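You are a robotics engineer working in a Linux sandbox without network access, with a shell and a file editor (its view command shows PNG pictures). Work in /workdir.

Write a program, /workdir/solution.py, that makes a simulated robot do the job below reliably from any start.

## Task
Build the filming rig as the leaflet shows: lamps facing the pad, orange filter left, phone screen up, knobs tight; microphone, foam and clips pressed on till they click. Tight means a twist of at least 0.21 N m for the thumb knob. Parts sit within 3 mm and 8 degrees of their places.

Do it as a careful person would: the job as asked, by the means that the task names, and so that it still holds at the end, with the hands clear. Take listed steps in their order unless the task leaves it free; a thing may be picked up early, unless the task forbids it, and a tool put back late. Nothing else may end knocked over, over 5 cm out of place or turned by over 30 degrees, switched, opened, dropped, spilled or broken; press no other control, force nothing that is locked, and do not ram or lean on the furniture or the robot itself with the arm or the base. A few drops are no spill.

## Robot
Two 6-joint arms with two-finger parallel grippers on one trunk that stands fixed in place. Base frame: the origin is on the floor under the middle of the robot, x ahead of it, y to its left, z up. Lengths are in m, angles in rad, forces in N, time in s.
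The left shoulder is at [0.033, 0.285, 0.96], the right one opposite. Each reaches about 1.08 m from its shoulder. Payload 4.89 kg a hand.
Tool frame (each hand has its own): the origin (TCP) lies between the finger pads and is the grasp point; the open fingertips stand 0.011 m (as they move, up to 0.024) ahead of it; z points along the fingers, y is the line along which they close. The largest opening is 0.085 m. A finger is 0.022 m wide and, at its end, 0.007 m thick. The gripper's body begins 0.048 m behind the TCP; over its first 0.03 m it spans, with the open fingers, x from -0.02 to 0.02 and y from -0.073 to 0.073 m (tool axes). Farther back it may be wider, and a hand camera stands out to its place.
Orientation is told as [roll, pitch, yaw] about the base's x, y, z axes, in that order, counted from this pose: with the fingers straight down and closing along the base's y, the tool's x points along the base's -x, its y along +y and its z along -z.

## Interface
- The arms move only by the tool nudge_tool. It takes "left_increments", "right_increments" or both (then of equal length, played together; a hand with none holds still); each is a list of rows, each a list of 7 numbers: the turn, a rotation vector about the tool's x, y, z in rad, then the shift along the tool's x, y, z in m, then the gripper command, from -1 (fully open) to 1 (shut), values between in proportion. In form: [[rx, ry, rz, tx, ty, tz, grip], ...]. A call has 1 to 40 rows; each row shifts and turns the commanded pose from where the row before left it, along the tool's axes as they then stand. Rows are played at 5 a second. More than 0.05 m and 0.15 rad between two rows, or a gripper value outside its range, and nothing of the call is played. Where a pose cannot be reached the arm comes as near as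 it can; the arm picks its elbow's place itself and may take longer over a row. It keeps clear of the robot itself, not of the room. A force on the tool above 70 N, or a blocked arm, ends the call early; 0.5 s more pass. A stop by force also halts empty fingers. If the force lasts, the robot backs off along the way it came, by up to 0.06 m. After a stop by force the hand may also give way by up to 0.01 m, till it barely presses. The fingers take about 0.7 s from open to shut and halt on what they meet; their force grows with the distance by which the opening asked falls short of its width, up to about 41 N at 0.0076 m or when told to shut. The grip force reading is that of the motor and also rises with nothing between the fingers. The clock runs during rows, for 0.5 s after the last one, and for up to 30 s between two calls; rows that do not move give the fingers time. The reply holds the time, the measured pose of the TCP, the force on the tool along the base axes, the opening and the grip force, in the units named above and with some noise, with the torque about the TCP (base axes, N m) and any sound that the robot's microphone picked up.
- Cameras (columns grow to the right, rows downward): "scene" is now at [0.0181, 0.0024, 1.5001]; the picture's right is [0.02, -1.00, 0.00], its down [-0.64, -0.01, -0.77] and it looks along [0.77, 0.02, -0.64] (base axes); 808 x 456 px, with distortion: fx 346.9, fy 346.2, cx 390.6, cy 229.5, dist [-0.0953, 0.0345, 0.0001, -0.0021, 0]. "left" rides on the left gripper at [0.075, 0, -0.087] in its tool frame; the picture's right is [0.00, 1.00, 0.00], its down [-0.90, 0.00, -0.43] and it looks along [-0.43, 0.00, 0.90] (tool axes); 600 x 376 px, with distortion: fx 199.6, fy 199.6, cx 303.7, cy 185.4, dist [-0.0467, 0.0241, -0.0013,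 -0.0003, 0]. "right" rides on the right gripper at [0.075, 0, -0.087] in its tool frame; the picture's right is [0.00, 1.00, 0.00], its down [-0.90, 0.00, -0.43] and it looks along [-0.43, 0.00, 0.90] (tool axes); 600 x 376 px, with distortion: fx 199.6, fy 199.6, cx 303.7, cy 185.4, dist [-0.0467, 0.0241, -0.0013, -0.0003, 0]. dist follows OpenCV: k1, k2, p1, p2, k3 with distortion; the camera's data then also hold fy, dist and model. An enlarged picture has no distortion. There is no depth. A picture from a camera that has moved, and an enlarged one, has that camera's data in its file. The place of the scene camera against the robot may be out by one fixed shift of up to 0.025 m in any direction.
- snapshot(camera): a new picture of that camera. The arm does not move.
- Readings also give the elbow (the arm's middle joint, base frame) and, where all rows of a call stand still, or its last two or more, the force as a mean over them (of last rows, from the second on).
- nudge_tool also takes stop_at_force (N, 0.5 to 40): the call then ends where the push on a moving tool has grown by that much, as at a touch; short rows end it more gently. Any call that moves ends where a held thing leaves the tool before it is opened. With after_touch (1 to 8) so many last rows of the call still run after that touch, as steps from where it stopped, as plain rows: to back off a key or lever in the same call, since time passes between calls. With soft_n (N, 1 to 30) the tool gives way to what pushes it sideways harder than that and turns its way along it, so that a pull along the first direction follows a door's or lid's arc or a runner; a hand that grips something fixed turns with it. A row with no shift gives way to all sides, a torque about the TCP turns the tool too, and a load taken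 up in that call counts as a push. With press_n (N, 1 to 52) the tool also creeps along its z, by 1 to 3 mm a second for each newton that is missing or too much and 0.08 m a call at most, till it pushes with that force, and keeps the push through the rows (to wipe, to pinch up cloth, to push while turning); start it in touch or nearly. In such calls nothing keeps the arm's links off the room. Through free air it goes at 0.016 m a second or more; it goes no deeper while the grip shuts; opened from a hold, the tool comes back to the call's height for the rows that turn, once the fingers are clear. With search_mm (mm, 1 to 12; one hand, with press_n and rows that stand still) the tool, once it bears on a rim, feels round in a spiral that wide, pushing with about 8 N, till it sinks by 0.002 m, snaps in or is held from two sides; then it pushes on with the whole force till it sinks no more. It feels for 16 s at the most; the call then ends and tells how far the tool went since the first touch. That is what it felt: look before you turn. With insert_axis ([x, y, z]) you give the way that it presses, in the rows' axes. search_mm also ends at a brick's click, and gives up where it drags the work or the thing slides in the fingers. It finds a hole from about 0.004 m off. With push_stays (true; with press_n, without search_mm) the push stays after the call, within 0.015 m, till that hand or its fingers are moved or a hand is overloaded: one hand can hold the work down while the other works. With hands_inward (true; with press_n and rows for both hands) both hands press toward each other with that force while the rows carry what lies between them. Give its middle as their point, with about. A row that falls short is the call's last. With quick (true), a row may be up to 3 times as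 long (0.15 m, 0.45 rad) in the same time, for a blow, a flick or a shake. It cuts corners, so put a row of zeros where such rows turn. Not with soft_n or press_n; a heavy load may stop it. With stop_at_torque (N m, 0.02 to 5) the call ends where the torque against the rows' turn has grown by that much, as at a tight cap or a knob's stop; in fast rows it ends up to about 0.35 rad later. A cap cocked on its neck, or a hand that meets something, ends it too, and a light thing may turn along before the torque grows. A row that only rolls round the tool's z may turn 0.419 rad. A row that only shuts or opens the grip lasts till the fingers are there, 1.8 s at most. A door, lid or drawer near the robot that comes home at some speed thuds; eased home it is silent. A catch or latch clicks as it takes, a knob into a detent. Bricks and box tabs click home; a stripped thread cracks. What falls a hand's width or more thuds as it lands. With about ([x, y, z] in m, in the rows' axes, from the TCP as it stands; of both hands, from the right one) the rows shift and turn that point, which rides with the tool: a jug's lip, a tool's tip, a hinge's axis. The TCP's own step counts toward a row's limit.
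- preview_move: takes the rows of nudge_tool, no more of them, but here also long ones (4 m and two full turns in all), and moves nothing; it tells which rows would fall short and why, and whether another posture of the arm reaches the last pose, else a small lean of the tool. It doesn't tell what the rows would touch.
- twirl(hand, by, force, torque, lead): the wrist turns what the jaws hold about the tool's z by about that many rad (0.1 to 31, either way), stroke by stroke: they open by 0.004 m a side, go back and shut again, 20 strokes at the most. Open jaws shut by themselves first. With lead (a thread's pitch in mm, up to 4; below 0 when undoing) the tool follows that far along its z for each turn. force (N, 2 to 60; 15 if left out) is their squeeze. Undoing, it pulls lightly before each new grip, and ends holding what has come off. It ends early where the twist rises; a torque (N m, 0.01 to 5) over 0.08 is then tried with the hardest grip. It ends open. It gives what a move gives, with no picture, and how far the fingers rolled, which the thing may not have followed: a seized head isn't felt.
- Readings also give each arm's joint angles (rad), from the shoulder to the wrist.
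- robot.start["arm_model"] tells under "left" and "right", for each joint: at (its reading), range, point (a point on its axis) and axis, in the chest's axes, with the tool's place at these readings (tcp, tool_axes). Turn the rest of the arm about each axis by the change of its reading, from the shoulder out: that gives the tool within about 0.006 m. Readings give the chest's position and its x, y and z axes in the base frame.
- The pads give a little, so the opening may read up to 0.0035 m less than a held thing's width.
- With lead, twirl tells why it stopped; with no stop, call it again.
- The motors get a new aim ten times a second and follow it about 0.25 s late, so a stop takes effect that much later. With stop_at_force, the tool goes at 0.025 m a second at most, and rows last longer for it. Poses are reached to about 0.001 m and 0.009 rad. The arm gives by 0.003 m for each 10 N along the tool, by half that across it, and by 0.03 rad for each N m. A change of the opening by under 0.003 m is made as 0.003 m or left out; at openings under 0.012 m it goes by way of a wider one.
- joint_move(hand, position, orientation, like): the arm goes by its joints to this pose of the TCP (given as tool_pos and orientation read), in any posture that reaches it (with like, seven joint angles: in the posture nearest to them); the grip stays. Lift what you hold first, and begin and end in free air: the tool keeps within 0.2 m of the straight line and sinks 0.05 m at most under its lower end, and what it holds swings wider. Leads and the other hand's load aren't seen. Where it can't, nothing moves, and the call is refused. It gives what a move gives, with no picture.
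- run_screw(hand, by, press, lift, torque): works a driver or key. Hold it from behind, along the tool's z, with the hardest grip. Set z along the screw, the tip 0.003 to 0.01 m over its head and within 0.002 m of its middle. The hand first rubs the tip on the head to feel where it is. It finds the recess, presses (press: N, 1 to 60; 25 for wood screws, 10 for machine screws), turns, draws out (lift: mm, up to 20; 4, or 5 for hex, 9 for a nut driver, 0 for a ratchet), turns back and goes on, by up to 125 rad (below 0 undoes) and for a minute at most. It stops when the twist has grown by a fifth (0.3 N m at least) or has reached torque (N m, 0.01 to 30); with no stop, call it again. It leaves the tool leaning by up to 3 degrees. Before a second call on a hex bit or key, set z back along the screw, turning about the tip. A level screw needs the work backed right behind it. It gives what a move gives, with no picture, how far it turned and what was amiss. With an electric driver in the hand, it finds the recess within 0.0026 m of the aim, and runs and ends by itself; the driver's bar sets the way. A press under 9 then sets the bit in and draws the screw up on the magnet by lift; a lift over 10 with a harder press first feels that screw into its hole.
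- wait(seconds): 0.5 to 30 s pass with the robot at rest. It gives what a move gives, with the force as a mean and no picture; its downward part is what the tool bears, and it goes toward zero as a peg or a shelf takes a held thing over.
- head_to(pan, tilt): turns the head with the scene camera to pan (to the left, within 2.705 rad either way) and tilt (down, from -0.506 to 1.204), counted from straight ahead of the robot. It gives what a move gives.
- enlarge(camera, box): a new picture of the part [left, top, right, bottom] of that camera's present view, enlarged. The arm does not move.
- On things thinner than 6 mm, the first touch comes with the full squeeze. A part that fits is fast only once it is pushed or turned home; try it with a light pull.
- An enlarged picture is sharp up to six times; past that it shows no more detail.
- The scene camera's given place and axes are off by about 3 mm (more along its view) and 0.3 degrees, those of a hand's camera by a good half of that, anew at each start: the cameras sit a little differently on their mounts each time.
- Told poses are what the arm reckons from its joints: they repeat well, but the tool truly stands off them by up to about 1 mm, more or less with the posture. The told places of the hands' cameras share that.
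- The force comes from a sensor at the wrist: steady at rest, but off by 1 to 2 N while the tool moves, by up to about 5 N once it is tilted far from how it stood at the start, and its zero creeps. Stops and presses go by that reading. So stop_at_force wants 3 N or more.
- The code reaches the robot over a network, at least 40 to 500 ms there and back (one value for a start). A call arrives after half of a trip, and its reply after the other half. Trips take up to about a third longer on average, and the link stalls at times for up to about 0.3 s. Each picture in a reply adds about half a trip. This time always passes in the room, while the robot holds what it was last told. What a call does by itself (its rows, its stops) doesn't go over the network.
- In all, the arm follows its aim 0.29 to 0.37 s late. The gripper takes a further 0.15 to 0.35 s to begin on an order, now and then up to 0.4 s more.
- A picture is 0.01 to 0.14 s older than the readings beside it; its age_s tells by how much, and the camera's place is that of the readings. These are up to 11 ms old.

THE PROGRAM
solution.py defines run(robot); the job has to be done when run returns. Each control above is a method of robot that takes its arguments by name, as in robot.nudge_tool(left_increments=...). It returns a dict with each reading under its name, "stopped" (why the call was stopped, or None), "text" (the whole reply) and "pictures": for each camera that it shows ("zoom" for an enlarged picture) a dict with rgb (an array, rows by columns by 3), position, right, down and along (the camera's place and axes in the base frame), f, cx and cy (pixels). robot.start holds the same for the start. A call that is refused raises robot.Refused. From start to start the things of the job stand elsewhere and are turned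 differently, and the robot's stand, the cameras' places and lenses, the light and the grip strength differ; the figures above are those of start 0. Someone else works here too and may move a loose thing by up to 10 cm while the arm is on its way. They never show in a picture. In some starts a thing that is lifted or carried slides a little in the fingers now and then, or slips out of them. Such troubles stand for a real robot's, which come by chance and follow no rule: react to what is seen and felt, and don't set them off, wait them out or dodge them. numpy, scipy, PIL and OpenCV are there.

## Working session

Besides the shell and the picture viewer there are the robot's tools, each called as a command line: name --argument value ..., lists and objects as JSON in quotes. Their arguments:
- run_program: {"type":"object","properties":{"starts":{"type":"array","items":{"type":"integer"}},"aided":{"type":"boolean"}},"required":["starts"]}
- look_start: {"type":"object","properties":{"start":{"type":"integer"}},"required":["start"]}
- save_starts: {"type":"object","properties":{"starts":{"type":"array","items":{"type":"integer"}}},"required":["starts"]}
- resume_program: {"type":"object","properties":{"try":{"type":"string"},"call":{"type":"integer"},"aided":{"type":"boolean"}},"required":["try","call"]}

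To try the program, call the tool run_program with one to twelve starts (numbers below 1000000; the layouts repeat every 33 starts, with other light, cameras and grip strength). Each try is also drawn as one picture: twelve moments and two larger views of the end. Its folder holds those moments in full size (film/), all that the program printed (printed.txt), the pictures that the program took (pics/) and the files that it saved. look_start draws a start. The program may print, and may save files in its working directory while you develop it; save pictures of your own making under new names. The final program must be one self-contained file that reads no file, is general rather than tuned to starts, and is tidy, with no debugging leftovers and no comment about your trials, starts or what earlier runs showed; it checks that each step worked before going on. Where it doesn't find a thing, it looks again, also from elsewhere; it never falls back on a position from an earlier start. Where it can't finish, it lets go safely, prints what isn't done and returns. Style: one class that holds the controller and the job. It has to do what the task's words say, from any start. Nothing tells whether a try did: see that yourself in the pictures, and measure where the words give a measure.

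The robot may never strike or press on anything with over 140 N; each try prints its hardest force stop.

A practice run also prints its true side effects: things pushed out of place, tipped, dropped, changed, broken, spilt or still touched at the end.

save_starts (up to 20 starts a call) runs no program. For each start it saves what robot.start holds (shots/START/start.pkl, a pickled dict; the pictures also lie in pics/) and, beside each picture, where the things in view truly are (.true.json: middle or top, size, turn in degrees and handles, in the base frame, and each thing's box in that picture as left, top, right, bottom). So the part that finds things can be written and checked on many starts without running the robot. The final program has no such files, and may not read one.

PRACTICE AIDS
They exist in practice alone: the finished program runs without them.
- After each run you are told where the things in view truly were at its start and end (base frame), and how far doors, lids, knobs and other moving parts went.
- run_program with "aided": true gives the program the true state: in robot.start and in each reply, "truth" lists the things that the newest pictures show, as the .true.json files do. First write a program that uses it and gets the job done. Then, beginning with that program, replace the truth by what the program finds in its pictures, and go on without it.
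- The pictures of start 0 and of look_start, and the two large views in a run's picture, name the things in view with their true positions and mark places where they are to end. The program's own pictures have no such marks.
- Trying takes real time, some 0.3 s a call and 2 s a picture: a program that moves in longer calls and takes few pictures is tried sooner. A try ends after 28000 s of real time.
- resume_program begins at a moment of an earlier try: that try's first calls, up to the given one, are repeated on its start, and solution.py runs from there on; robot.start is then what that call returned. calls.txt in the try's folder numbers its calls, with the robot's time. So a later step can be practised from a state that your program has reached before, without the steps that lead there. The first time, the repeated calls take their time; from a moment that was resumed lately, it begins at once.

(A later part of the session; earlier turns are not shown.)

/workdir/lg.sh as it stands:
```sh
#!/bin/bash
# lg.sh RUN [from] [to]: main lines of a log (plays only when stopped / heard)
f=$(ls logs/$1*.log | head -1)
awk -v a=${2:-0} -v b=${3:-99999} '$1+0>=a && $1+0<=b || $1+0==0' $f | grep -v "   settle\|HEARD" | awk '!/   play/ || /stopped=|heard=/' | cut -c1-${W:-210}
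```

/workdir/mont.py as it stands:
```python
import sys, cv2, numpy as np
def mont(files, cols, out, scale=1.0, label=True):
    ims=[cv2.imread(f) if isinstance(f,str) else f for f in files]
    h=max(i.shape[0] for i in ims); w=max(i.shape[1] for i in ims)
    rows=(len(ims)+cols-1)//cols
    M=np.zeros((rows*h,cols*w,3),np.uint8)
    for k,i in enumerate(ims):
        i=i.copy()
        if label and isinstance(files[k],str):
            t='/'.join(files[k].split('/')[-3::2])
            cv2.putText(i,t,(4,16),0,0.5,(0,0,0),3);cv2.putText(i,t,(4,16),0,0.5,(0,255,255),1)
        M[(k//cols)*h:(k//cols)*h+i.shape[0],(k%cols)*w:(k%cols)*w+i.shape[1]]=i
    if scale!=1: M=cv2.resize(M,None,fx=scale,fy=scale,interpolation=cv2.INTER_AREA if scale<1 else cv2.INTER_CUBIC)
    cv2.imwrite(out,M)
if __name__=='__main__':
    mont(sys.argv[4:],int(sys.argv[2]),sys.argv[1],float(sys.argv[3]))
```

run_program --starts '[130,131,123,132,135,139,143,125]'

```text
start 130: the program ran to its end; ended at 2049 s after 825 calls; force stops 0; side effects: none; picture: runs/030_start130/film.png
truly, at the start (base frame, m): rig base middle [0.856, 0.186, 0.76], turned -175.0 degrees; linen stage pad middle [0.917, 0.49, 0.754], turned -83.0 degrees; shoe lamp middle [0.715, 0.334, 0.772], turned 174.0 degrees; lamp battery middle [0.652, 0.424, 0.745], turned -79.0 degrees; orange lamp filter middle [0.796, 0.461, 0.774], turned -85.0 degrees; rig upright middle [0.958, 0.391, 0.834], turned -85.0 degrees; shoe lamp middle [0.734, -0.081, 0.772], turned -158.0 degrees; lamp battery middle [0.806, -0.281, 0.767], turned 90.0 degrees; blue lamp filter middle [0.795, -0.13, 0.774], turned -90.0 degrees; rig upright middle [0.95, -0.045, 0.834], turned -90.0 degrees; phone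 bridge middle [0.786, 0.577, 0.76], turned -21.0 degrees; phone middle [0.78, -0.235, 0.76], turned 0.0 degrees; microphone middle [0.94, -0.235, 0.792], turned -90.0 degrees; foam windshield middle [0.66, -0.134, 0.761], turned -55.0 degrees; thumb knob middle [0.795, 0.396, 0.757], turned -141.0 degrees; phone clip middle [0.889, 0.33, 0.748], turned 87.0 degrees
truly, at the end (base frame, m): rig base middle [0.856, 0.186, 0.76], turned -175.0 degrees; linen stage pad middle [0.855, 0.197, 0.756], turned 5.0 degrees; shoe lamp middle [0.937, 0.243, 0.774], turned -175.0 degrees; lamp battery middle [0.944, 0.244, 0.794], turned 5.0 degrees; orange lamp filter middle [0.925, 0.243, 0.788], turned -175.0 degrees; rig upright middle [0.969, 0.166, 0.836], turned -87.0 degrees; shoe lamp middle [0.768, 0.229, 0.774], turned 5.0 degrees; lamp battery middle [0.763, 0.228, 0.794], turned 5.0 degrees; blue lamp filter middle [0.78, 0.23, 0.788], turned -175.0 degrees; rig upright middle [0.749, 0.147, 0.836], turned 4.0 degrees; phone bridge middle [0.859, 0.157, 0.906], turned 5.0 degrees; phone middle [0.859, 0.157, 0.912], turned 5.0 degrees; microphone middle [0.807, 0.118, 0.794], turned -178.0 degrees; foam windshield middle [0.807, 0.118, 0.837], turned 150.0 degrees; thumb knob middle [0.749, 0.147, 0.917], turned 26.0 degrees; phone clip middle [0.899, 0.16, 0.913], turned 5.0 degrees
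The rig is built.

start 131: the program ran to its end; ended at 2317 s after 944 calls; force stops 0; side effects: none; picture: runs/030_start131/film.png
truly, at the start (base frame, m): rig base middle [0.832, 0.036, 0.76], turned -1.0 degrees; linen stage pad middle [0.931, 0.317, 0.754], turned -85.0 degrees; shoe lamp middle [0.693, 0.231, 0.772], turned 139.0 degrees; lamp battery middle [0.669, 0.182, 0.759], turned -129.0 degrees; orange lamp filter middle [0.809, 0.294, 0.774], turned -87.0 degrees; rig upright middle [0.968, 0.216, 0.834], turned -87.0 degrees; shoe lamp middle [0.669, -0.236, 0.764], turned 84.0 degrees; lamp battery middle [0.974, -0.433, 0.767], turned 18.0 degrees; blue lamp filter middle [0.806, -0.295, 0.774], turned -87.0 degrees; rig upright middle [0.956, -0.203, 0.834], turned -87.0 degrees; phone bridge middle [0.773, 0.401, 0.754], turned 174.0 degrees; phone middle [0.796, -0.401, 0.76], turned 3.0 degrees; microphone middle [0.956, -0.393, 0.792], turned -87.0 degrees; foam windshield middle [0.922, -0.165, 0.765], turned -171.0 degrees; thumb knob middle [0.843, 0.202, 0.757], turned 62.0 degrees; phone clip middle [0.793, 0.242, 0.757], turned -2.0 degrees
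truly, at the end (base frame, m): rig base middle [0.832, 0.036, 0.76], turned -1.0 degrees; linen stage pad middle [0.831, 0.025, 0.756], turned 179.0 degrees; shoe lamp middle [0.746, -0.012, 0.774], turned -1.0 degrees; lamp battery middle [0.739, -0.012, 0.794], turned 179.0 degrees; orange lamp filter middle [0.758, -0.013, 0.788], turned 179.0 degrees; rig upright middle [0.943, 0.063, 0.836], turned -93.0 degrees; shoe lamp middle [0.916, -0.016, 0.774], turned 175.0 degrees; lamp battery middle [0.922, -0.018, 0.794], turned -5.0 degrees; blue lamp filter middle [0.904, -0.015, 0.788], turned 175.0 degrees; rig upright middle [0.723, 0.068, 0.836], turned -92.0 degrees; phone bridge middle [0.833, 0.067, 0.906], turned 179.0 degrees; phone middle [0.833, 0.067, 0.912], turned 178.0 degrees; microphone middle [0.889, 0.098, 0.794], turned 17.0 degrees; foam windshield middle [0.889, 0.098, 0.837], turned -153.0 degrees; thumb knob middle [0.943, 0.064, 0.917], turned -111.0 degrees; phone clip middle [0.873, 0.066, 0.913], turned 179.0 degrees
The rig is built.

start 123: the program ran to its end; ended at 2245 s after 807 calls; force stops 0; side effects: none; picture: runs/030_start123/film.png
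truly, at the start (base frame, m): rig base middle [0.788, 0.095, 0.76], turned 14.0 degrees; linen stage pad middle [0.868, 0.417, 0.754], turned -88.0 degrees; shoe lamp middle [0.649, 0.306, 0.772], turned 108.0 degrees; lamp battery middle [0.718, 0.345, 0.767], turned -20.0 degrees; orange lamp filter middle [0.745, 0.4, 0.774], turned -90.0 degrees; rig upright middle [0.9, 0.315, 0.834], turned -90.0 degrees; shoe lamp middle [0.66, -0.137, 0.772], turned -92.0 degrees; lamp battery middle [0.63, -0.321, 0.767], turned 100.0 degrees; blue lamp filter middle [0.745, -0.182, 0.774], turned -93.0 degrees; rig upright middle [0.904, -0.105, 0.834], turned -93.0 degrees; phone bridge middle [0.819, 0.532, 0.761], turned -3.0 degrees; phone middle [0.724, -0.286, 0.76], turned -3.0 degrees; microphone middle [0.884, -0.294, 0.792], turned -93.0 degrees; foam windshield middle [0.771, -0.091, 0.765], turned 167.0 degrees; thumb knob middle [0.746, 0.29, 0.757], turned 145.0 degrees; phone clip middle [0.824, 0.266, 0.753], turned 67.0 degrees
truly, at the end (base frame, m): rig base middle [0.786, 0.1, 0.76], turned 13.0 degrees; linen stage pad middle [0.788, 0.089, 0.756], turned -167.0 degrees; shoe lamp middle [0.879, 0.07, 0.774], turned -168.0 degrees; lamp battery middle [0.885, 0.071, 0.794], turned -168.0 degrees; orange lamp filter middle [0.726, 0.035, 0.788], turned -168.0 degrees; rig upright middle [0.886, 0.153, 0.836], turned -78.0 degrees; shoe lamp middle [0.714, 0.033, 0.774], turned 12.0 degrees; lamp battery middle [0.708, 0.031, 0.794], turned 12.0 degrees; blue lamp filter middle [0.867, 0.067, 0.788], turned 12.0 degrees; rig upright middle [0.672, 0.105, 0.836], turned -168.0 degrees; phone bridge middle [0.779, 0.129, 0.906], turned 13.0 degrees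; phone middle [0.779, 0.13, 0.912], turned 13.0 degrees; microphone middle [0.825, 0.174, 0.794], turned -177.0 degrees; foam windshield middle [0.825, 0.174, 0.837], turned 100.0 degrees; thumb knob middle [0.886, 0.153, 0.917], turned 35.0 degrees; phone clip middle [0.818, 0.138, 0.913], turned 12.0 degrees
The rig is built.

start 132: the program ran to its end; ended at 2173 s after 849 calls; force stops 0; side effects: none; picture: runs/030_start132/film.png
truly, at the start (base frame, m): rig base middle [0.824, 0.054, 0.76], turned -90.0 degrees; linen stage pad middle [0.934, 0.349, 0.754], turned -3.0 degrees; shoe lamp middle [0.675, 0.228, 0.772], turned 144.0 degrees; lamp battery middle [0.69, 0.316, 0.767], turned 59.0 degrees; orange lamp filter middle [0.795, 0.348, 0.774], turned -91.0 degrees; rig upright middle [0.949, 0.261, 0.834], turned -91.0 degrees; shoe lamp middle [0.722, -0.174, 0.772], turned 73.0 degrees; lamp battery middle [0.844, -0.424, 0.745], turned 82.0 degrees; blue lamp filter middle [0.795, -0.23, 0.774], turned -90.0 degrees; rig upright middle [0.95, -0.145, 0.834], turned -90.0 degrees; phone bridge middle [0.831, 0.462, 0.764], turned -1.0 degrees; phone middle [0.78, -0.335, 0.76], turned 0.0 degrees; microphone middle [0.94, -0.335, 0.792], turned -90.0 degrees; foam windshield middle [0.94, -0.245, 0.765], turned -90.0 degrees; thumb knob middle [0.748, 0.266, 0.757], turned -173.0 degrees; phone clip middle [0.811, 0.206, 0.752], turned 79.0 degrees
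truly, at the end (base frame, m): rig base middle [0.824, 0.054, 0.76], turned -90.0 degrees; linen stage pad middle [0.815, 0.054, 0.756], turned 90.0 degrees; shoe lamp middle [0.775, 0.139, 0.774], turned -90.0 degrees; lamp battery middle [0.775, 0.146, 0.794], turned 90.0 degrees; orange lamp filter middle [0.776, 0.127, 0.788], turned 90.0 degrees; rig upright middle [0.855, 0.164, 0.836], turned 178.0 degrees; shoe lamp middle [0.774, -0.03, 0.774], turned 89.0 degrees; lamp battery middle [0.774, -0.037, 0.794], turned 89.0 degrees; blue lamp filter middle [0.774, -0.019, 0.788], turned -91.0 degrees; rig upright middle [0.854, -0.056, 0.836], turned -1.0 degrees; phone bridge middle [0.854, 0.054, 0.906], turned -91.0 degrees; phone middle [0.854, 0.055, 0.912], turned -90.0 degrees; microphone middle [0.888, -0.001, 0.794], turned -160.0 degrees; foam windshield middle [0.888, -0.001, 0.837], turned 152.0 degrees; thumb knob middle [0.855, 0.165, 0.917], turned -46.0 degrees; phone clip middle [0.854, 0.094, 0.913], turned 90.0 degrees
The rig is built.

start 135: the program ran to its end; ended at 2010 s after 813 calls; force stops 0; side effects: none; picture: runs/030_start135/film.png
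truly, at the start (base frame, m): rig base middle [0.752, 0.018, 0.76], turned -12.0 degrees; linen stage pad middle [0.891, 0.299, 0.754], turned -87.0 degrees; shoe lamp middle [0.652, 0.191, 0.772], turned 136.0 degrees; lamp battery middle [0.614, 0.328, 0.745], turned -132.0 degrees; orange lamp filter middle [0.769, 0.279, 0.774], turned -89.0 degrees; rig upright middle [0.925, 0.197, 0.834], turned -89.0 degrees; shoe lamp middle [0.636, -0.18, 0.772], turned 136.0 degrees; lamp battery middle [0.668, -0.445, 0.759], turned 99.0 degrees; blue lamp filter middle [0.745, -0.28, 0.774], turned -90.0 degrees; rig upright middle [0.9, -0.195, 0.834], turned -90.0 degrees; phone bridge middle [0.764, 0.389, 0.761], turned -174.0 degrees; phone middle [0.73, -0.385, 0.76], turned 0.0 degrees; microphone middle [0.89, -0.385, 0.792], turned -90.0 degrees; foam windshield middle [0.895, -0.334, 0.765], turned 180.0 degrees; thumb knob middle [0.768, 0.165, 0.757], turned -10.0 degrees; phone clip middle [0.845, 0.2, 0.757], turned 1.0 degrees
truly, at the end (base frame, m): rig base middle [0.752, 0.018, 0.76], turned -12.0 degrees; linen stage pad middle [0.75, 0.009, 0.756], turned 168.0 degrees; shoe lamp middle [0.659, -0.013, 0.774], turned -12.0 degrees; lamp battery middle [0.653, -0.012, 0.794], turned -12.0 degrees; orange lamp filter middle [0.67, -0.015, 0.788], turned 168.0 degrees; rig upright middle [0.866, 0.026, 0.836], turned -103.0 degrees; shoe lamp middle [0.825, -0.048, 0.774], turned 166.0 degrees; lamp battery middle [0.831, -0.049, 0.794], turned 166.0 degrees; blue lamp filter middle [0.813, -0.044, 0.788], turned -14.0 degrees; rig upright middle [0.651, 0.07, 0.836], turned -102.0 degrees; phone bridge middle [0.759, 0.048, 0.906], turned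 168.0 degrees; phone middle [0.76, 0.048, 0.912], turned -12.0 degrees; microphone middle [0.819, 0.07, 0.794], turned -122.0 degrees; foam windshield middle [0.819, 0.07, 0.837], turned 50.0 degrees; thumb knob middle [0.651, 0.07, 0.917], turned -123.0 degrees; phone clip middle [0.799, 0.04, 0.913], turned -11.0 degrees
The rig is built.

start 139: the program ran to its end; ended at 2214 s after 805 calls; force stops 0; side effects: none; picture: runs/030_start139/film.png
truly, at the start (base frame, m): rig base middle [0.781, -0.012, 0.76], turned -169.0 degrees; linen stage pad middle [0.869, 0.326, 0.754], turned -91.0 degrees; shoe lamp middle [0.61, 0.166, 0.76], turned 128.0 degrees; lamp battery middle [0.729, 0.147, 0.753], turned -176.0 degrees; orange lamp filter middle [0.756, 0.313, 0.774], turned -87.0 degrees; rig upright middle [0.915, 0.236, 0.834], turned -87.0 degrees; shoe lamp middle [0.587, -0.224, 0.756], turned 18.0 degrees; lamp battery middle [0.851, -0.46, 0.745], turned 95.0 degrees; blue lamp filter middle [0.745, -0.28, 0.774], turned -90.0 degrees; rig upright middle [0.9, -0.195, 0.834], turned -90.0 degrees; phone bridge middle [0.865, 0.425, 0.754], turned -4.0 degrees; phone middle [0.73, -0.385, 0.76], turned 0.0 degrees; microphone middle [0.89, -0.385, 0.792], turned -90.0 degrees; foam windshield middle [0.881, -0.335, 0.765], turned -29.0 degrees; thumb knob middle [0.665, 0.262, 0.757], turned 150.0 degrees; phone clip middle [0.788, 0.224, 0.757], turned -133.0 degrees
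truly, at the end (base frame, m): rig base middle [0.781, -0.012, 0.76], turned -169.0 degrees; linen stage pad middle [0.78, -0.002, 0.756], turned 11.0 degrees; shoe lamp middle [0.855, 0.054, 0.774], turned -169.0 degrees; lamp battery middle [0.683, 0.02, 0.794], turned -168.0 degrees; orange lamp filter middle [0.844, 0.052, 0.788], turned 11.0 degrees; rig upright middle [0.679, -0.062, 0.836], turned 100.0 degrees; shoe lamp middle [0.689, 0.021, 0.774], turned 12.0 degrees; lamp battery middle [0.862, 0.055, 0.794], turned -169.0 degrees; blue lamp filter middle [0.701, 0.023, 0.788], turned -168.0 degrees; rig upright middle [0.895, -0.02, 0.836], turned -171.0 degrees; phone bridge middle [0.788, -0.041, 0.906], turned -169.0 degrees; phone middle [0.787, -0.041, 0.912], turned 11.0 degrees; microphone middle [0.739, -0.085, 0.794], turned 103.0 degrees; foam windshield middle [0.739, -0.085, 0.837], turned 85.0 degrees; thumb knob middle [0.895, -0.02, 0.917], turned 28.0 degrees; phone clip middle [0.748, -0.049, 0.913], turned 11.0 degrees
The rig is built.

start 143: the program ran to its end; ended at 1751 s after 587 calls; force stops 0; side effects: none; picture: runs/030_start143/film.png
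truly, at the start (base frame, m): rig base middle [0.758, 0.042, 0.76], turned 9.0 degrees; linen stage pad middle [0.87, 0.382, 0.754], turned -85.0 degrees; shoe lamp middle [0.62, 0.167, 0.756], turned 56.0 degrees; lamp battery middle [0.686, 0.196, 0.745], turned -162.0 degrees; orange lamp filter middle [0.748, 0.359, 0.774], turned -87.0 degrees; rig upright middle [0.907, 0.282, 0.834], turned -87.0 degrees; shoe lamp middle [0.69, -0.177, 0.772], turned 93.0 degrees; lamp battery middle [0.614, -0.395, 0.759], turned -29.0 degrees; blue lamp filter middle [0.745, -0.23, 0.774], turned -90.0 degrees; rig upright middle [0.9, -0.145, 0.834], turned -90.0 degrees; phone bridge middle [0.839, 0.464, 0.761], turned -10.0 degrees; phone middle [0.73, -0.335, 0.76], turned 0.0 degrees; microphone middle [0.89, -0.335, 0.792], turned -90.0 degrees; foam windshield middle [0.843, -0.373, 0.765], turned 172.0 degrees; thumb knob middle [0.771, 0.252, 0.757], turned -142.0 degrees; phone clip middle [0.857, 0.263, 0.753], turned -154.0 degrees
truly, at the end (base frame, m): rig base middle [0.758, 0.042, 0.76], turned 9.0 degrees; linen stage pad middle [0.76, 0.032, 0.756], turned -170.0 degrees; shoe lamp middle [0.849, 0.006, 0.774], turned -171.0 degrees; lamp battery middle [0.686, 0.196, 0.745], turned -162.0 degrees; orange lamp filter middle [0.748, 0.359, 0.774], turned -87.0 degrees; rig upright middle [0.907, 0.282, 0.834], turned -87.0 degrees; shoe lamp middle [0.735, -0.081, 0.763], turned 43.0 degrees; lamp battery middle [0.614, -0.395, 0.759], turned -29.0 degrees; blue lamp filter middle [0.745, -0.232, 0.774], turned -90.0 degrees; rig upright middle [0.9, -0.145, 0.834], turned -90.0 degrees; phone bridge middle [0.839, 0.464, 0.761], turned -10.0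 degrees; phone middle [0.73, -0.335, 0.76], turned 0.0 degrees; microphone middle [0.802, 0.114, 0.794], turned -116.0 degrees; foam windshield middle [0.802, 0.114, 0.837], turned 112.0 degrees; thumb knob middle [0.771, 0.252, 0.757], turned -142.0 degrees; phone clip middle [0.857, 0.263, 0.753], turned -154.0 degrees
Not done, as its part can't be found: left lamp, left battery, right battery, orange filter, blue filter, left upright, right upright, bridge, left knob, right knob, phone, left clip, right clip.

start 125: the program ran to its end; ended at 2425 s after 1023 calls; force stops 0; side effects: none; picture: runs/030_start125/film.png
truly, at the start (base frame, m): rig base middle [0.911, 0.163, 0.76], turned -86.0 degrees; linen stage pad middle [0.968, 0.467, 0.754], turned -88.0 degrees; shoe lamp middle [0.753, 0.417, 0.772], turned 49.0 degrees; lamp battery middle [0.787, 0.29, 0.745], turned 5.0 degrees; orange lamp filter middle [0.845, 0.45, 0.774], turned -90.0 degrees; rig upright middle [1.0, 0.365, 0.834], turned -90.0 degrees; shoe lamp middle [0.782, -0.08, 0.772], turned -141.0 degrees; lamp battery middle [0.693, -0.173, 0.745], turned -5.0 degrees; blue lamp filter middle [0.845, -0.13, 0.774], turned -90.0 degrees; rig upright middle [1.0, -0.045, 0.834], turned -90.0 degrees; phone bridge middle [0.948, 0.578, 0.754], turned -34.0 degrees; phone middle [0.83, -0.235, 0.76], turned 0.0 degrees; microphone middle [0.99, -0.235, 0.792], turned -90.0 degrees; foam windshield middle [0.952, -0.324, 0.755], turned -11.0 degrees; thumb knob middle [0.865, 0.396, 0.757], turned 111.0 degrees; phone clip middle [0.951, 0.399, 0.757], turned -91.0 degrees
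truly, at the end (base frame, m): rig base middle [0.911, 0.163, 0.76], turned -86.0 degrees; linen stage pad middle [0.9, 0.162, 0.756], turned -86.0 degrees; shoe lamp middle [0.855, 0.243, 0.774], turned -86.0 degrees; lamp battery middle [0.855, 0.249, 0.794], turned -86.0 degrees; orange lamp filter middle [0.856, 0.231, 0.788], turned 94.0 degrees; rig upright middle [0.933, 0.275, 0.836], turned -87.0 degrees; shoe lamp middle [0.867, 0.074, 0.774], turned 94.0 degrees; lamp battery middle [0.867, 0.068, 0.794], turned -86.0 degrees; blue lamp filter middle [0.866, 0.087, 0.788], turned -86.0 degrees; rig upright middle [0.948, 0.055, 0.836], turned -87.0 degrees; phone bridge middle [0.941, 0.165, 0.906], turned 95.0 degrees; phone middle [0.94, 0.165, 0.912], turned -85.0 degrees; microphone middle [0.978, 0.112, 0.794], turned -7.0 degrees; foam windshield middle [0.978, 0.112, 0.837], turned 128.0 degrees; thumb knob middle [0.933, 0.275, 0.917], turned -73.0 degrees; phone clip middle [0.937, 0.204, 0.913], turned -85.0 degrees
The rig is built.
```

```bash
cd /workdir; grep -v -E "play|settle|recheck|RESULT|checkpoint" logs/030_start143.log | sed -n '38,140p' | cut -c1-200; cat src/e_find.py
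```

```text
  57   174 hold [0.99 0.99] d [-0.1 -0.1  0.1] r [ 0.3 -0.1  0.1] open 57.9 4 
  66   190 IN short 4.1 off [-0.5  0.4  4.1] r [ 0.  -0.1 -0.1] F [-0.8  0.7  1. ]
  74   209 inspect microphone support 0.95 of [0.94 0.95] [0.8  0.82] d [2.4 1.8 0.6] r [-0.4 -0.1 -4.7] at [ 891. -336.  792.] up [ 0.   -0.01  1.  ] low 748.5
  74   209 PLAN microphone 0.23 right True tilt [14.61 14.96] w 17.80
  77   215 pick microphone right gap 37.8 support 0.95 d [ 0.1 -0.4  0.1] r [ 0.2  0.1 -0. ]
  82   224 hold [0.91 0.84 0.87 0.86 0.9  0.91 0.81] d [ 2.3  0.1 -1.4] r [ 0.3  0.1 -0. ] open 17.7 1 SLID
  86   236   peek spread 0.44
  86   236 host base 2 support 0.92 d [ 0.13  0.03 -0.23] r [-0.05 -0.04  0.19] lean [-0.03  0.09]
  88   238 hold [0.93 0.93] d [-0.8 -0.1  0.4] r [ 0.1 -0.4  0. ] open 17.7 4 
  97   255 IN short 15.3 off [-0.9  0.  15.3] r [ 0.1 -0.1 -0.1] F [0.6 0.7 1.9]
  98   258 IN searched short 2.6 off [-1.5  0.1  2.6] r [ 0.3  0.4 -0.1] F [-0.5 -0.   6.1]
 100   264    HEARD ['heard: snap']
 100   264 PUSHED 24 [-1.1 -0.4  3.4]
 108   279 inspect foam support 1.00 of [1. 1.] [1. 1.] d [ 1.6  1.1 -0.8] r [-0.4  0.3  0.1] at [ 844. -375.  764.] up [-0.01 -0.    1.  ] low 747.1
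 108   279 PLAN foam 0.45 right True tilt [14.47 14.79] w 30.00
 111   284 pick foam right gap 50.0 support 1.00 d [-0.3 -0.2 -0. ] r [-0.  0. -0.]
 120   300 hold [1. 1.] d [ 0.1  0.  -0.7] r [ 0.   0.1 -0. ] open 25.5 1 
 125   316   peek spread 0.48
 125   316 host microphone 2 support 0.99 d [-1.23 -1.17 -0.25] r [-0.17  0.12  0.01] lean [ 0.13 -0.41]
 127   318 hold [1.   0.75 0.75 0.51 0.99 0.7  1.  ] d [ 2.   0.  -2.4] r [ 0.6 -2.4 -0.1] open 29.1 4 SLID
 131   324   peek spread 0.48
 131   324 host microphone 2 support 0.97 d [ 0.04  0.21 -0.33] r [-0.01 -0.02 -0.01] lean [ 0.11 -0.4 ]
 133   327 hold [1. 1.] d [-0.6 -0.   0.7] r [-0.2  0.3 -0. ] open 29.7 4 
 142   346    HEARD ['heard: snap']
 142   346 IN short 1.2 off [-1.2  1.2  1.2] r [0.1 0.1 0.2] F [ 0.7  2.  -1.9]
 149   359 inspect lamp support 0.83 of [0.83 0.71] [0.49 0.37] d [-1.   1.1  0.1] r [-0.1  0.3 -0.2] at [ 689. -179.  773.] up [-0.    0.01  1.  ] low 748.1
 149   359 PLAN left lamp 0.08 left True tilt [0.31 0.09] w 39.70
 153   374 pick lamp left gap 59.7 support 0.72 d [2.9 1.3 0. ] r [-0.1  0.   0.3]
 153   374 TROUBLE it is not where it was
 185   444 rig [0.72 0.71] d [-1.1 -0.7 -1.1] r [ 0.1  0.  -0.2]
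 189   464 base 0.73 d [-0.5  1.2 -0. ] r [-0.  -0.   0.1] at [758.  41. 761.] up [ 0. -0.  1.] low 741.2
 189   464   shares [0.78 0.41] [0.78 0.41]
 189   464 stock blue filter at [ 744. -232.  774.] up [0. 0. 1.] low 748.0 d [0. 0. 0.] r [0. 0. 0.]
 189   464   shares [0.21 0.47 0.63 0.   0.  ] [ 0.21  0.47 -0.37  0.    0.  ]
 189   464 stock lamp at [ 697. -225.  773.] up [-0. -0.  1.] low 748.1 d [  7.4 -46.4  -0. ] r [ 0.1 -0.3  4.1]
 194   508 inspect lamp support 0.93 of [0.93 0.91] [0.8  0.77] d [-0.1 -0.1 -1.9] r [-0.4  0.9 -0.2] at [ 696. -225.  771.] up [-0.01  0.02  1.  ] low 746.0
 194   508 PLAN left lamp 0.35 right True tilt [0.96 0.1 ] w 39.70
 197   519 pick lamp right gap 46.7 support 0.98 d [-1.1 -0.7  0.2] r [-0.1 -0.2  0.4]
 202   529 hold [1. 1.] d [-1.4  0.1 -0.7] r [ 0.3  0.  -0.2] open 39.9 1 
 204   535 TROUBLE it slipped out of the fingers
 235   595 rig [0.73 0.74] d [ 0.2 -1.5 -1.4] r [0.1 0.  0. ]
 239   614 base 0.76 d [-0.3  0.2  0.1] r [-0.   0.  -0.1] at [758.  40. 761.] up [ 0. -0.  1.] low 741.2
 239   614   shares [0.93 0.24] [0.93 0.24]
 239   614 stock orange filter at [747. 357. 774.] up [ 0. -0.  1.] low 748.0 d [0. 0. 0.] r [0. 0. 0.]
 239   614   shares [0.76 0.38] [0.76 0.38]
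 239   614 stock blue filter at [ 744. -232.  774.] up [0. 0. 1.] low 748.0 d [0. 0. 0.] r [0. 0. 0.]
 239   614   shares [0.3  0.33 0.   0.  ] [0.3  0.33 0.   0.  ]
 239   614 stock lamp at [652.  22. 799.] up [-0.99  0.14  0.05] low 779.7 
 239   614   shares [0.21 0.48] [0.21 0.48]
 239   614 stock knob at [ 705. -167.  757.] up [ 0. -0. -1.] low 748.0 d [ -8.7 -53.3   0. ] r [  13.3 -179.5    0. ]
 243   651 inspect lamp support 0.78 of [0.78 0.78] [0.54 0.54] d [ 0.3 -1.2  0.4] r [-0.1 -0.1 -0.5] at [621. 166. 757.] up [ 1. -0.  0.] low 740.4
 243   651 PLAN right lamp 1.62 right True tilt [29.86 60.02] w 39.70
 247   667 pick lamp right gap 59.7 support 0.95 d [0.8 0.4 0.1] r [-0.1 -0.   0.1]
 252   676 hold [0.96 0.96] d [-0.2 -0.2  1. ] r [ 0.2 -0.5 -0.3] open 39.9 1 
 256   688   peek spread 0.50
 256   688 host base 2 support 0.85 d [ 0.32  1.76 -1.06] r [-0.05 -0.06  0.03] lean [-0.09  0.14]
 258   690 hold [0.98 0.98] d [-0.2  0.   0.4] r [ 0.   0.3 -0.3] open 39.9 4 
 263   701 DOWN True off [-0.3 26.9  1.2] r [0.  0.1 0.1] F [-1.3 -1.6 -1. ]
 265   708 IN short -0.2 off [-0.3 -0.2  1. ] r [ 0.5  0.2 -0.2] F [-1.  -4.2 -1. ]
 273   727 inspect lamp support 0.37 of [0.16 0.29 0.23 0.24 0.37] [0.   0.11 0.08 0.09 0.15] d [ -6.   -9.4 -29.8] r [ 8.   5.2 88.5] at [645.  12. 769.] up [-1. -0. -0.] low 753.0
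 273   727 TROUBLE it is not where it was
 305   803 rig [0.69 0.68] d [ 0.2 -1.1 -0.1] r [0.1 0.1 0.2]
 309   824 base 0.74 d [0.1 0.1 0. ] r [-0.   0.  -0.4] at [758.  41. 760.] up [ 0. -0.  1.] low 739.8
 309   824   shares [0.93 0.47] [0.93 0.47]
 309   824 stock orange filter at [747. 357. 774.] up [ 0. -0.  1.] low 748.0 d [0. 0. 0.] r [0. 0. 0.]
 309   824   shares [0.93 0.49] [0.93 0.49]
 309   824 stock blue filter at [ 744. -232.  774.] up [0. 0. 1.] low 748.0 d [0. 0. 0.] r [0. 0. 0.]
 309   824   shares [0.24 0.28 0.  ] [0.24 0.28 0.  ]
 309   824 stock lamp at [647.  35. 795.] up [-1.   -0.07  0.02] low 777.3 
 313   859 inspect lamp support 0.41 of [0.38 0.28 0.3  0.29 0.41] [0.12 0.13 0.12 0.13 0.22] d [  1.5 -24.6 -30.7] r [ -9.9  -1.1 -87.1] at [648.  11. 764.] up [-0.99  0.04 -0.09] low 745.2
 313   859 TROUBLE it is not where it was
 345   934 rig [0.71 0.7 ] d [-0.  -1.2 -0. ] r [0.1 0.1 0.3]
 349   952 base 0.72 d [-0.5  0.3  0.1] r [ 0.  -0.  -0.3] at [758.  40. 760.] up [ 0. -0.  1.] low 739.9
 349   952   shares [0.84 0.18] [0.84 0.18]
 349   952 stock orange filter at [747. 357. 774.] up [ 0. -0.  1.] low 748.0 d [0. 0. 0.] r [0. 0. 0.]
 349   952   shares [0.71 0.34] [0.71 0.34]
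 349   952 stock blue filter at [ 744. -232.  774.] up [0. 0. 1.] low 748.0 d [0. 0. 0.] r [0. 0. 0.]
 349   952   shares [0.35 0.32 0.  ] [0.35 0.32 0.  ]
 349   952 stock lamp at [869.  57. 762.] up [-0.98  0.2  -0.07] low 740.9 
 349   952   shares [0.87 0.46] [0.87 0.46]
 349   952 stock knob at [ 705. -167.  757.] up [ 0. -0. -1.] low 748.0 d [0. 0. 0.] r [0. 0. 0.]
 353   986 inspect lamp support 0.48 of [0.44 0.38 0.43 0.39 0.48 0.39] [0.21 0.19 0.24 0.2  0.25 0.21] d [1.6 0.9 0. ] r [-2.6  8.4  0.7] at [871.  57. 762.] up [-1.    0.05 -0.05] low 744.1
 353   986 TROUBLE it is not where it was
 385  1057 rig [0.73 0.72] d [ 0.5  0.5 -0.1] r [0.1 0.1 0.7]
 389  1077 base 0.82 d [ 0.4 -1.8 -0.1] r [-0.   0.  -0.3] at [758.  40. 760.] up [ 0. -0.  1.] low 740.2
 389  1077   shares [0.37 0.45 0.  ] [0.37 0.15 0.  ]
 389  1077 stock lamp at [639.  28. 768.] up [-0. -1.  0.] low 748.0 
 393  1112 inspect lamp support 0.45 of [0.26 0.4  0.29 0.34 0.33 0.45] [0.04 0.18 0.12 0.14 0.14 0.18] d [-15.3   0.6  31.7] r [-87.9 -16.5 -17.9] at [624.  29. 800.] up [-0.22 -0.02  0.97] low 773.3
 393  1112 TROUBLE it is not where it was
 425  1188 rig [0.72 0.72] d [ 0.1  1.1 -0.5] r [0.1 0.1 0.1]
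 429  1209 base 0.86 d [-0.2  0.7 -0.1] r [ 0.   0.  -0.1] at [759.  40. 760.] up [ 0. -0.  1.] low 740.1
 429  1209   shares [0.9  0.45] [0.9  0.45]
 429  1209 stock orange filter at [747. 357. 774.] up [ 0. -0.  1.] low 748.0 d [0. 0. 0.] r [0. 0. 0.]
 429  1209   shares [0.28 0.32 0.27 0.  ] [ 0.13  0.32 -0.03  0.  ]
 429  1209 stock lamp at [563. 238. 758.] up [-1.   -0.07 -0.  ] low 739.8 
 429  1209   shares [0.92 0.5 ] [0.92 0.5 ]
 429  1209 stock knob at [ 705. -167.  757.] up [ 0. -0. -1.] low 748.0 d [0. 0. 0.] r [0. 0. 0.]
 433  1247 inspect lamp support 0.47 of [0.44 0.33 0.46 0.44 0.5  0.47] [0.   0.   0.   0.   0.   0.22] d [-15.3  45.2   0.6] r [  -9.2   92.7 -150.9] at [548. 283. 758.] up [-0.46  0.05  0.89] low 73
 433  1247 TROUBLE it is not where it was
 465  1317 rig [0.74 0.74] d [-0.4  0.2 -0.2] r [0.1 0.1 0.2]
 469  1337 base 0.83 d [-1.3  1.1  0.1] r [ 0. -0. -0.] at [757.  41. 761.] up [ 0. -0.  1.] low 740.4
 469  1337   shares [0.88 0.26] [0.88 0.26]
 469  1337 stock orange filter at [747. 357. 774.] up [ 0. -0.  1.] low 748.0 d [0. 0. 0.] r [0. 0. 0.]


# ---------------------------------------------------------------- finding things

EDGE_WORTH = 10 * MM


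def aspect(shape, sight):
    """Evenly drawn samples of the skin and the edges that show from that side, and what each kind adds up to."""
    if sight not in shape.aspects:
        toward = unit(np.array(sight, float))
        front1, front2 = shape.face1 @ toward, shape.face2 @ toward
        outline = (front1 * front2 < 0) | shape.sharp & (np.maximum(front1, front2) > 0.02)
        lengths = shape.pitch * shape.weight * outline * np.linalg.norm(np.cross(shape.tangent, toward), axis=1)
        areas = (1.5 * shape.pitch) ** 2 * np.maximum(shape.skin_normal @ toward, 0)
        drawn = []
        for points, weights in ((shape.skin, areas), (shape.probe, EDGE_WORTH * lengths)):
            front = np.flatnonzero(weights)
            weights[front[hidden(shape, points[front], shape.middle + toward)]] = 0
            drawn += [np.searchsorted(np.cumsum(weights), (0.3 + 0.618034 * np.arange(250)) % 1 * weights.sum()), weights.sum()]
        shape.aspects[sight] = drawn
    return shape.aspects[sight]


def evidence(shape, poses, views, samples=250):
    """How much of the pictures each pose of the shape accounts for, and the most that it could.

    Matching tones count by their area and matching edges by their length.
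    """
    gained, possible, seen = np.zeros((3, len(poses)))
    middles = place(poses, shape.middle)
    for view in views:
        pixels, depth = project(view, middles)
        near = np.flatnonzero(in_frame(view, pixels, -0.6 * view.f * shape.radius / depth[:, None]))
        local = (inv(view.pose) @ poses[near]).astype(np.float32)
        sights = (6 * unit(inv(local)[:, :3, 3] - shape.middle)).round().astype(int)
        _, first, groups = np.unique(sights @ [1, 16, 256], return_index=True, return_inverse=True)
        for group, sight in enumerate(sights[first]):
            members = groups == group
            skin, area, edge, length = aspect(shape, tuple(sight))
            skin, edge = skin[:samples // 2], edge[:samples]
            turn, count = local[members, :3, :3].transpose(1, 0, 2), len(skin)
            x, y, z = turn @ np.vstack([shape.skin[skin], shape.edge[edge]]).T.astype(np.float32) + local[members, :3, 3].T[..., None]
            x, y = x / np.maximum(z, 0.01), y / np.maximum(z, 0.01)
            column, row = ((view.f * u + (float(middle) + 0.5)).astype(np.int32) for u, middle in zip((x, y), view.centre))
            height, width = view.free.shape
            shown = (column > 0) & (column < width) & (row > 0) & (row < height)
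            cells = (row * width + column) * shown
            free = view.free.take(cells) & shown
            dx, dy, dz = turn @ shape.tangent[edge].T.astype(np.float32)
            dx, dy = dx - x[:, count:] * dz, dy - y[:, count:] * dz
            grain = view.grain.reshape(-1, 2).take(cells[:, count:], 0)
            aligned = (grain[..., 0] * (dx * dx - dy * dy) + grain[..., 1] * 2 * dx * dy) / (dx * dx + dy * dy + 1e-6)
            tones = view.tones.take(cells[:, :count] * len(TONES) + shape.skin_tone[skin])
            gained[near[members]] += (area / 50 * np.mean(tones * free[:, :count], 1)
                                      + length * np.mean((aligned - 0.2) * free[:, count:], 1))
            possible[near[members]] += area * shown[:, :count].mean(1) + 0.8 * length * shown[:, count:].mean(1)
            seen[near[members]] += shown.mean(1)
    return gained / (seen + 0.3), possible / (seen + 0.3)


def sampled(views, maps, points):
    """The mean of the views' maps at the points; zero where no view shows them."""
    total, seen = np.zeros((2,) + points.shape[:-1], np.float32)
    for view, values in zip(views, maps):
        pixels = project(view, points)[0]
        shown = in_frame(view, pixels)
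        column, row = pixels[shown].round().astype(int).T
        total[shown] += values[row, column]
        seen += shown
    return total / np.maximum(seen, 1)


def likely_spots(views, tone, size, area, count):
    """Places within the area (lowest and highest x, y) where the views show a patch of that tone and size."""
    cell = 2.5 * MM
    grid = np.stack(np.meshgrid(np.arange(area[0][0], area[1][0], cell), np.arange(area[0][1], area[1][1], cell),
                                [MAT + 0.015], indexing="ij"), -1)[:, :, 0]
    total = sampled(views, [np.maximum(view.tones[..., TONES.index(tone)], 0) / 50 * view.free for view in views], grid)
    total = cv2.GaussianBlur(total, (0, 0), 0.4 * size / cell)
    spots, least = [], max(0.15 * total.max(), 0.002)
    while len(spots) < count and total.max() > least:
        spots.append(grid[np.unravel_index(total.argmax(), total.shape)])
        total[np.linalg.norm(grid - spots[-1], axis=-1) < size] = 0
    return spots


def wood_border(views, poses, wood, other):
    """How well each pose puts the one row of points on bare wood and their partners on something cooler."""
    warmth = sampled(views, [np.log(view.soft[..., 0] / view.soft[..., 2]) for view in views], place(poses, np.vstack([wood, other])))
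    return np.clip(warmth[..., :len(wood)] - warmth[..., len(wood):], -0.05, 0.2).mean(-1)


def tray_pose(views, middle):
    """The pose of the tray of felt that lies somewhere around that middle."""
    border = np.array([p for a in np.linspace(-0.9, 0.9, 6) for s in (-1, 1) for p in ((a, s, 1), (s, a, 1))])
    felt = np.array([0.15, 0.135, 0.008])
    for step, (rows, columns), turn in ((0.008, (15, 21), 0.04), (0.003, (5, 5), 0.015)):
        offsets = step * np.array(list(product(range(-rows, rows + 1), range(-columns, columns + 1), [0])))
        poses = np.concatenate([shifted(np.tile(pose(middle, rot(yaw * Z)), (len(offsets), 1, 1)), offsets)
                                for yaw in np.arange(-0.16, 0.17, turn)])
        best = poses[wood_border(views, poses, border * (felt + [step, step, 0]), border * (felt - [step, step, 0])).argmax()]
        middle = best[:3, 3]
    return best


def leaflet_pose(views, middle):
    """Where the wood behind the trays gives way to the white foot of the leaflet, or else to what was not seen."""
    poses = np.array([pose(middle + x * X, rot(yaw * Z)) for x in np.arange(0.19, 0.36, 0.004) for yaw in np.arange(-0.26, 0.27, 0.02)])
    foot = np.arange(-0.13, 0.13, 0.004)[:, None] * Y
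    return poses[wood_border(views, poses, foot - 0.005 * X, foot + 0.003 * X).argmax()]


def relief(things):
    """A function that gives the height of the table, or of these things on it, under points."""
    def cells(points):
        return np.clip(((points[..., :2] - [0.4, -0.8]) / (2.5 * MM)).astype(np.int32), 0, 639)

    heights = np.full((640, 640), TABLE, np.float32)
    for points in sorted((place(thing.pose, solid) for thing in things for solid in thing.shape.solids), key=lambda p: p[:, 2].max()):
        cv2.fillConvexPoly(heights, cv2.convexHull(cells(points)), points[:, 2].max())
    heights = cv2.erode(heights, np.ones((3, 3))).T
    return lambda points: heights[tuple(np.moveaxis(cells(points), -1, 0))]


def resting(shape, turns, spots, ground):
    """Poses with these rotations that have their middles over the spots and rest at that height or on that relief."""
    poses = np.tile(np.eye(4), (len(turns), 1, 1))
    poses[:, :3, :3] = turns
    poses[:, :2, 3] = (np.asarray(spots)[..., :3] - turns @ shape.middle)[:, :2]
    if callable(ground):
        points = place(poses, shape.edge[::len(shape.edge) // 90 + 1])
        poses[:, 2, 3] = (ground(points) - points[..., 2]).max(1)
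    else:
        poses[:, 2, 3] = ground - (turns[:, 2] @ shape.corners.T).min(1)
    return poses


def ways_to_lie(ups, turns, step):
    """Rotations that bring one of these directions of a shape upward, at every step of the compass that looks different."""
    return np.array([rot(Z * np.radians(yaw)) @ turn_onto(up, Z)
                     for up in ups for yaw in range(0, 360 // turns if abs(up[2]) > 0.99 else 360, step)])


def scatter(shape, poses, steps):
    """The poses, each shifted to every point of a level grid."""
    offsets = max(3 * MM, shape.radius / 15) * np.array([(x, y, 0) for x, y in product(range(-steps, steps + 1), repeat=2)
                                                         if x * x + y * y <= steps * (steps + 1)])
    return shifted(np.repeat(poses[:, None], len(offsets), 1), offsets).reshape(-1, 4, 4)


def distinct(shape, poses, scores, count, apart=None):
    """The best poses, of which no two are alike."""
    marks = place(poses, shape.middle + shape.radius * np.eye(3))
    scores, chosen = scores.copy(), []
    while len(chosen) < count and scores.max() > -np.inf:
        chosen.append(scores.argmax())
        scores[np.abs(marks - marks[chosen[-1]]).max((1, 2)) < (apart or 0.3 * shape.radius)] = -np.inf
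    return poses[chosen]


def climb(shape, poses, views, lean, grounds):
    """Picks the best of many guesses and improves them by random trial, resting at one of these heights or on a relief; gives the best few."""
    random = np.random.default_rng(1)
    scores = np.concatenate([worth(shape, part, views, 40) for part in np.array_split(poses, len(poses) // 20000 + 1)])
    best = np.argsort(-scores)[:3000]
    poses = distinct(shape, poses[best], scores[best], 80)
    stride = max(2.5 * MM, shape.radius / 20)
    for scale, count in ((1, 50), (1, 30), (0.7, 20), (0.5, 15), (0.35, 6), (0.2, 6)):
        tries = 2400 // max(len(poses), 20)
        trial = np.repeat(poses, tries, 0)
        moves = random.normal(size=(len(trial), 6)) * scale * [stride, stride, 0, lean, lean, stride / shape.radius]
        trial = resting(shape, rot(moves[:, 3:]) @ trial[:, :3, :3], place(trial, shape.middle) + moves[:, :3],
                        grounds if callable(grounds) else random.choice(grounds, len(trial))).reshape(-1, tries, 4, 4)
        trial[:, 0] = poses
        scores = worth(shape, trial.reshape(-1, 4, 4), views, 90).reshape(-1, tries)
        poses = distinct(shape, trial[np.arange(len(poses)), scores.argmax(1)], scores.max(1), count)
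    return poses


def worth(shape, poses, views, samples=250):
    """The evidence for each pose beyond what any background gives."""
    gained, possible = evidence(shape, poses, views, samples)
    return gained - 0.1 * possible


def showing(views, shape, T):
    """The views that show most of the shape at that pose."""
    shares = [in_frame(view, project(view, place(T, shape.edge[::5]))[0]).mean() for view in views]
    return [views[k] for k in np.argsort(shares)[::-1][:4] if shares[k] > 0.3 * max(shares)]


def laid_flat(shape, T, ups):
    """The nearest pose with one of these sides straight up, set on the table or a tray if it is that near."""
    up = max((T[:3, :3] @ way for way in ups), key=lambda way: way[2])
    turn = turn_onto(up, Z) @ T[:3, :3]
    T = pose(place(T, shape.middle) - turn @ shape.middle, turn)
    lifts = np.array([TABLE, MAT]) - place(T, shape.corners)[:, 2].min()
    lift = lifts[np.abs(lifts).argmin()]
    return shifted(T, lift * Z * (abs(lift) < 4 * MM))


def best_fit(shape, guesses, views, ups, lean, grounds):
    """The pose that the views bear out best, starting from the guesses; with its merit."""
    fits = [(guesses[0], 0.0)]
    for T in climb(shape, guesses, views, lean, grounds):
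        near = showing(views, shape, T)
        leaning, support = refine(shape, T, near, [0.002, 0.002, 0.003 if callable(grounds) else 0.001] + [0.5 * lean + 0.003] * 2 + [0.05])
        fits.append((leaning, merit(shape, leaning, near, support)))
        flat, support = refine(shape, laid_flat(shape, leaning, ups), near, [0.002, 0.002, 0.0005, 1e-4, 1e-4, 0.05])
        fits.append((flat, 1.1 * merit(shape, flat, near, support)))
    return max(fits, key=lambda fit: fit[1])


def merit(shape, T, views, support):
    """How well a fitted pose does by both tones and sharp edges, from 0 to 1."""
    gained, possible = evidence(shape, T[None], views)
    return np.clip(gained[0] / max(possible[0], 1e-9) + 0.1, 0, 1) ** 0.5 * support


def search(kind, views, spots, steps=5):
    """The best pose of a part of that kind near the spots, and the share of it that the views show."""
    ups = [Z] if kind.name in ("pad", "phone") else kind.ups
    turns = ways_to_lie(ups, kind.turns, 10 if kind.shape.radius > 0.05 else 15)
    guesses = np.concatenate([resting(kind.shape, turns, spot, np.mean(kind.grounds)) for spot in spots])
    guesses = scatter(kind.shape, guesses, steps * (1 + (len(ups) == 1)))
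    return best_fit(kind.shape, guesses, views, all_ups(kind), 0.1 * (kind.name != "base"), kind.grounds)


def rummage(kind, views, spots, spreads, ground):
    """Like search, for a part that may have fallen on other things and lie any way up, about that far from one of the spots."""
    random, turns, guesses = np.random.default_rng(len(spots)), ways_to_lie([Z, -Z, X, -X, Y, -Y], 1, 3), []
    turns = np.repeat(turns, np.where(np.abs(turns[:, 2] @ np.array(all_ups(kind)).T).max(1) > 0.9, 6, 1), 0)
    for _ in range(20):
        picks = random.integers(len(spots), size=10000)
        leans = random.normal(size=(len(picks), 3)) * [1, 1, 0] * random.choice([0, 0.15, 0.5], (len(picks), 1))
        middles = np.array(spots)[picks] + random.normal(size=(len(picks), 3)) * np.array(spreads)[picks, None]
        guesses.append(resting(kind.shape, rot(leans) @ random.choice(turns, len(picks)), middles, ground))
    return best_fit(kind.shape, np.concatenate(guesses), views, all_ups(kind), 0.1, ground)


def wander(shape, T, views, frame, spread):
    """The likeliest poses of a part that may have shifted and turned from that pose, by about that spread in the frame's axes."""
    random, best = np.random.default_rng(2), T[None]
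    for scales, tries, count in (([0.25, 1], 400 * np.count_nonzero(spread), 12), ([0.25], 120, 6), ([0.08], 120, 3)):
        moves = random.normal(size=(tries * len(best), 6)) * spread * random.choice(scales, (tries * len(best), 6))
        motions = np.tile(np.eye(4), (len(moves), 1, 1))
        motions[:, :3, :3], motions[:, :3, 3] = rot(moves[:, 3:]), moves[:, :3]
        trial = np.concatenate([best, frame @ motions @ inv(frame) @ np.repeat(best, tries, 0)])
        best = distinct(shape, trial, worth(shape, trial, views, 120), count, 3 * MM)
    return best


def all_ups(kind):
    return [rot(Z * 2 * np.pi * k / kind.turns) @ up for up in kind.ups for k in range(kind.turns)]
```

```bash
cd /workdir; export OMP_NUM_THREADS=1 PYTHONPATH=.:$PYTHONPATH; ls runs/030_start143/ov | grep -E "^0(239|309|349|202|204|153)"; python mont.py tmp/m.png 3 0.9 runs/030_start143/ov/0309_survey[0-8].jpg; W=200 ./lg.sh 030_start143 197 206
```

```text
0153_pick.pkl
0153_pick0.jpg
0202_hold.pkl
0202_hold0.jpg
0239_base.pkl
0239_base0.jpg
0239_base1.jpg
0239_result.pkl
0239_result0.jpg
0239_result1.jpg
0239_survey.pkl
0239_survey0.jpg
0239_survey1.jpg
0239_survey10.jpg
0239_survey11.jpg
0239_survey12.jpg
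0239_survey13.jpg
0239_survey14.jpg
0239_survey2.jpg
0239_survey3.jpg
0239_survey4.jpg
0239_survey5.jpg
0239_survey6.jpg
0239_survey7.jpg
0239_survey8.jpg
0239_survey9.jpg
0309_base.pkl
0309_base0.jpg
0309_base1.jpg
0309_result.pkl
0309_result0.jpg
0309_result1.jpg
0309_survey.pkl
0309_survey0.jpg
0309_survey1.jpg
0309_survey10.jpg
0309_survey11.jpg
0309_survey12.jpg
0309_survey13.jpg
0309_survey14.jpg
0309_survey2.jpg
0309_survey3.jpg
0309_survey4.jpg
0309_survey5.jpg
0309_survey6.jpg
0309_survey7.jpg
0309_survey8.jpg
0309_survey9.jpg
0349_base.pkl
0349_base0.jpg
0349_base1.jpg
0349_result.pkl
0349_result0.jpg
0349_result1.jpg
0349_survey.pkl
0349_survey0.jpg
0349_survey1.jpg
0349_survey10.jpg
0349_survey11.jpg
0349_survey12.jpg
0349_survey13.jpg
0349_survey14.jpg
0349_survey2.jpg
0349_survey3.jpg
0349_survey4.jpg
0349_survey5.jpg
0349_survey6.jpg
0349_survey7.jpg
0349_survey8.jpg
0349_survey9.jpg
   0     0 ==== checkpoint base real 33 cpu 11 MB 187
 197   519 pick lamp right gap 46.7 support 0.98 d [-1.1 -0.7  0.2] r [-0.1 -0.2  0.4]
 202   529 hold [1. 1.] d [-1.4  0.1 -0.7] r [ 0.3  0.  -0.2] open 39.9 1 
 203   534    play right 22 {} miss [ 10.6 -62.7  63. ] [-0.2  0.3 20.9] F [ 0.2 -0.3 -0.1] open 0.0 stopped=stopped in row 13 (right hand): the held thing left the tool; the commanded pose is now the
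 204   535 TROUBLE it slipped out of the fingers
 204   535 ==== checkpoint lamp real 564 cpu 129 MB 377
```

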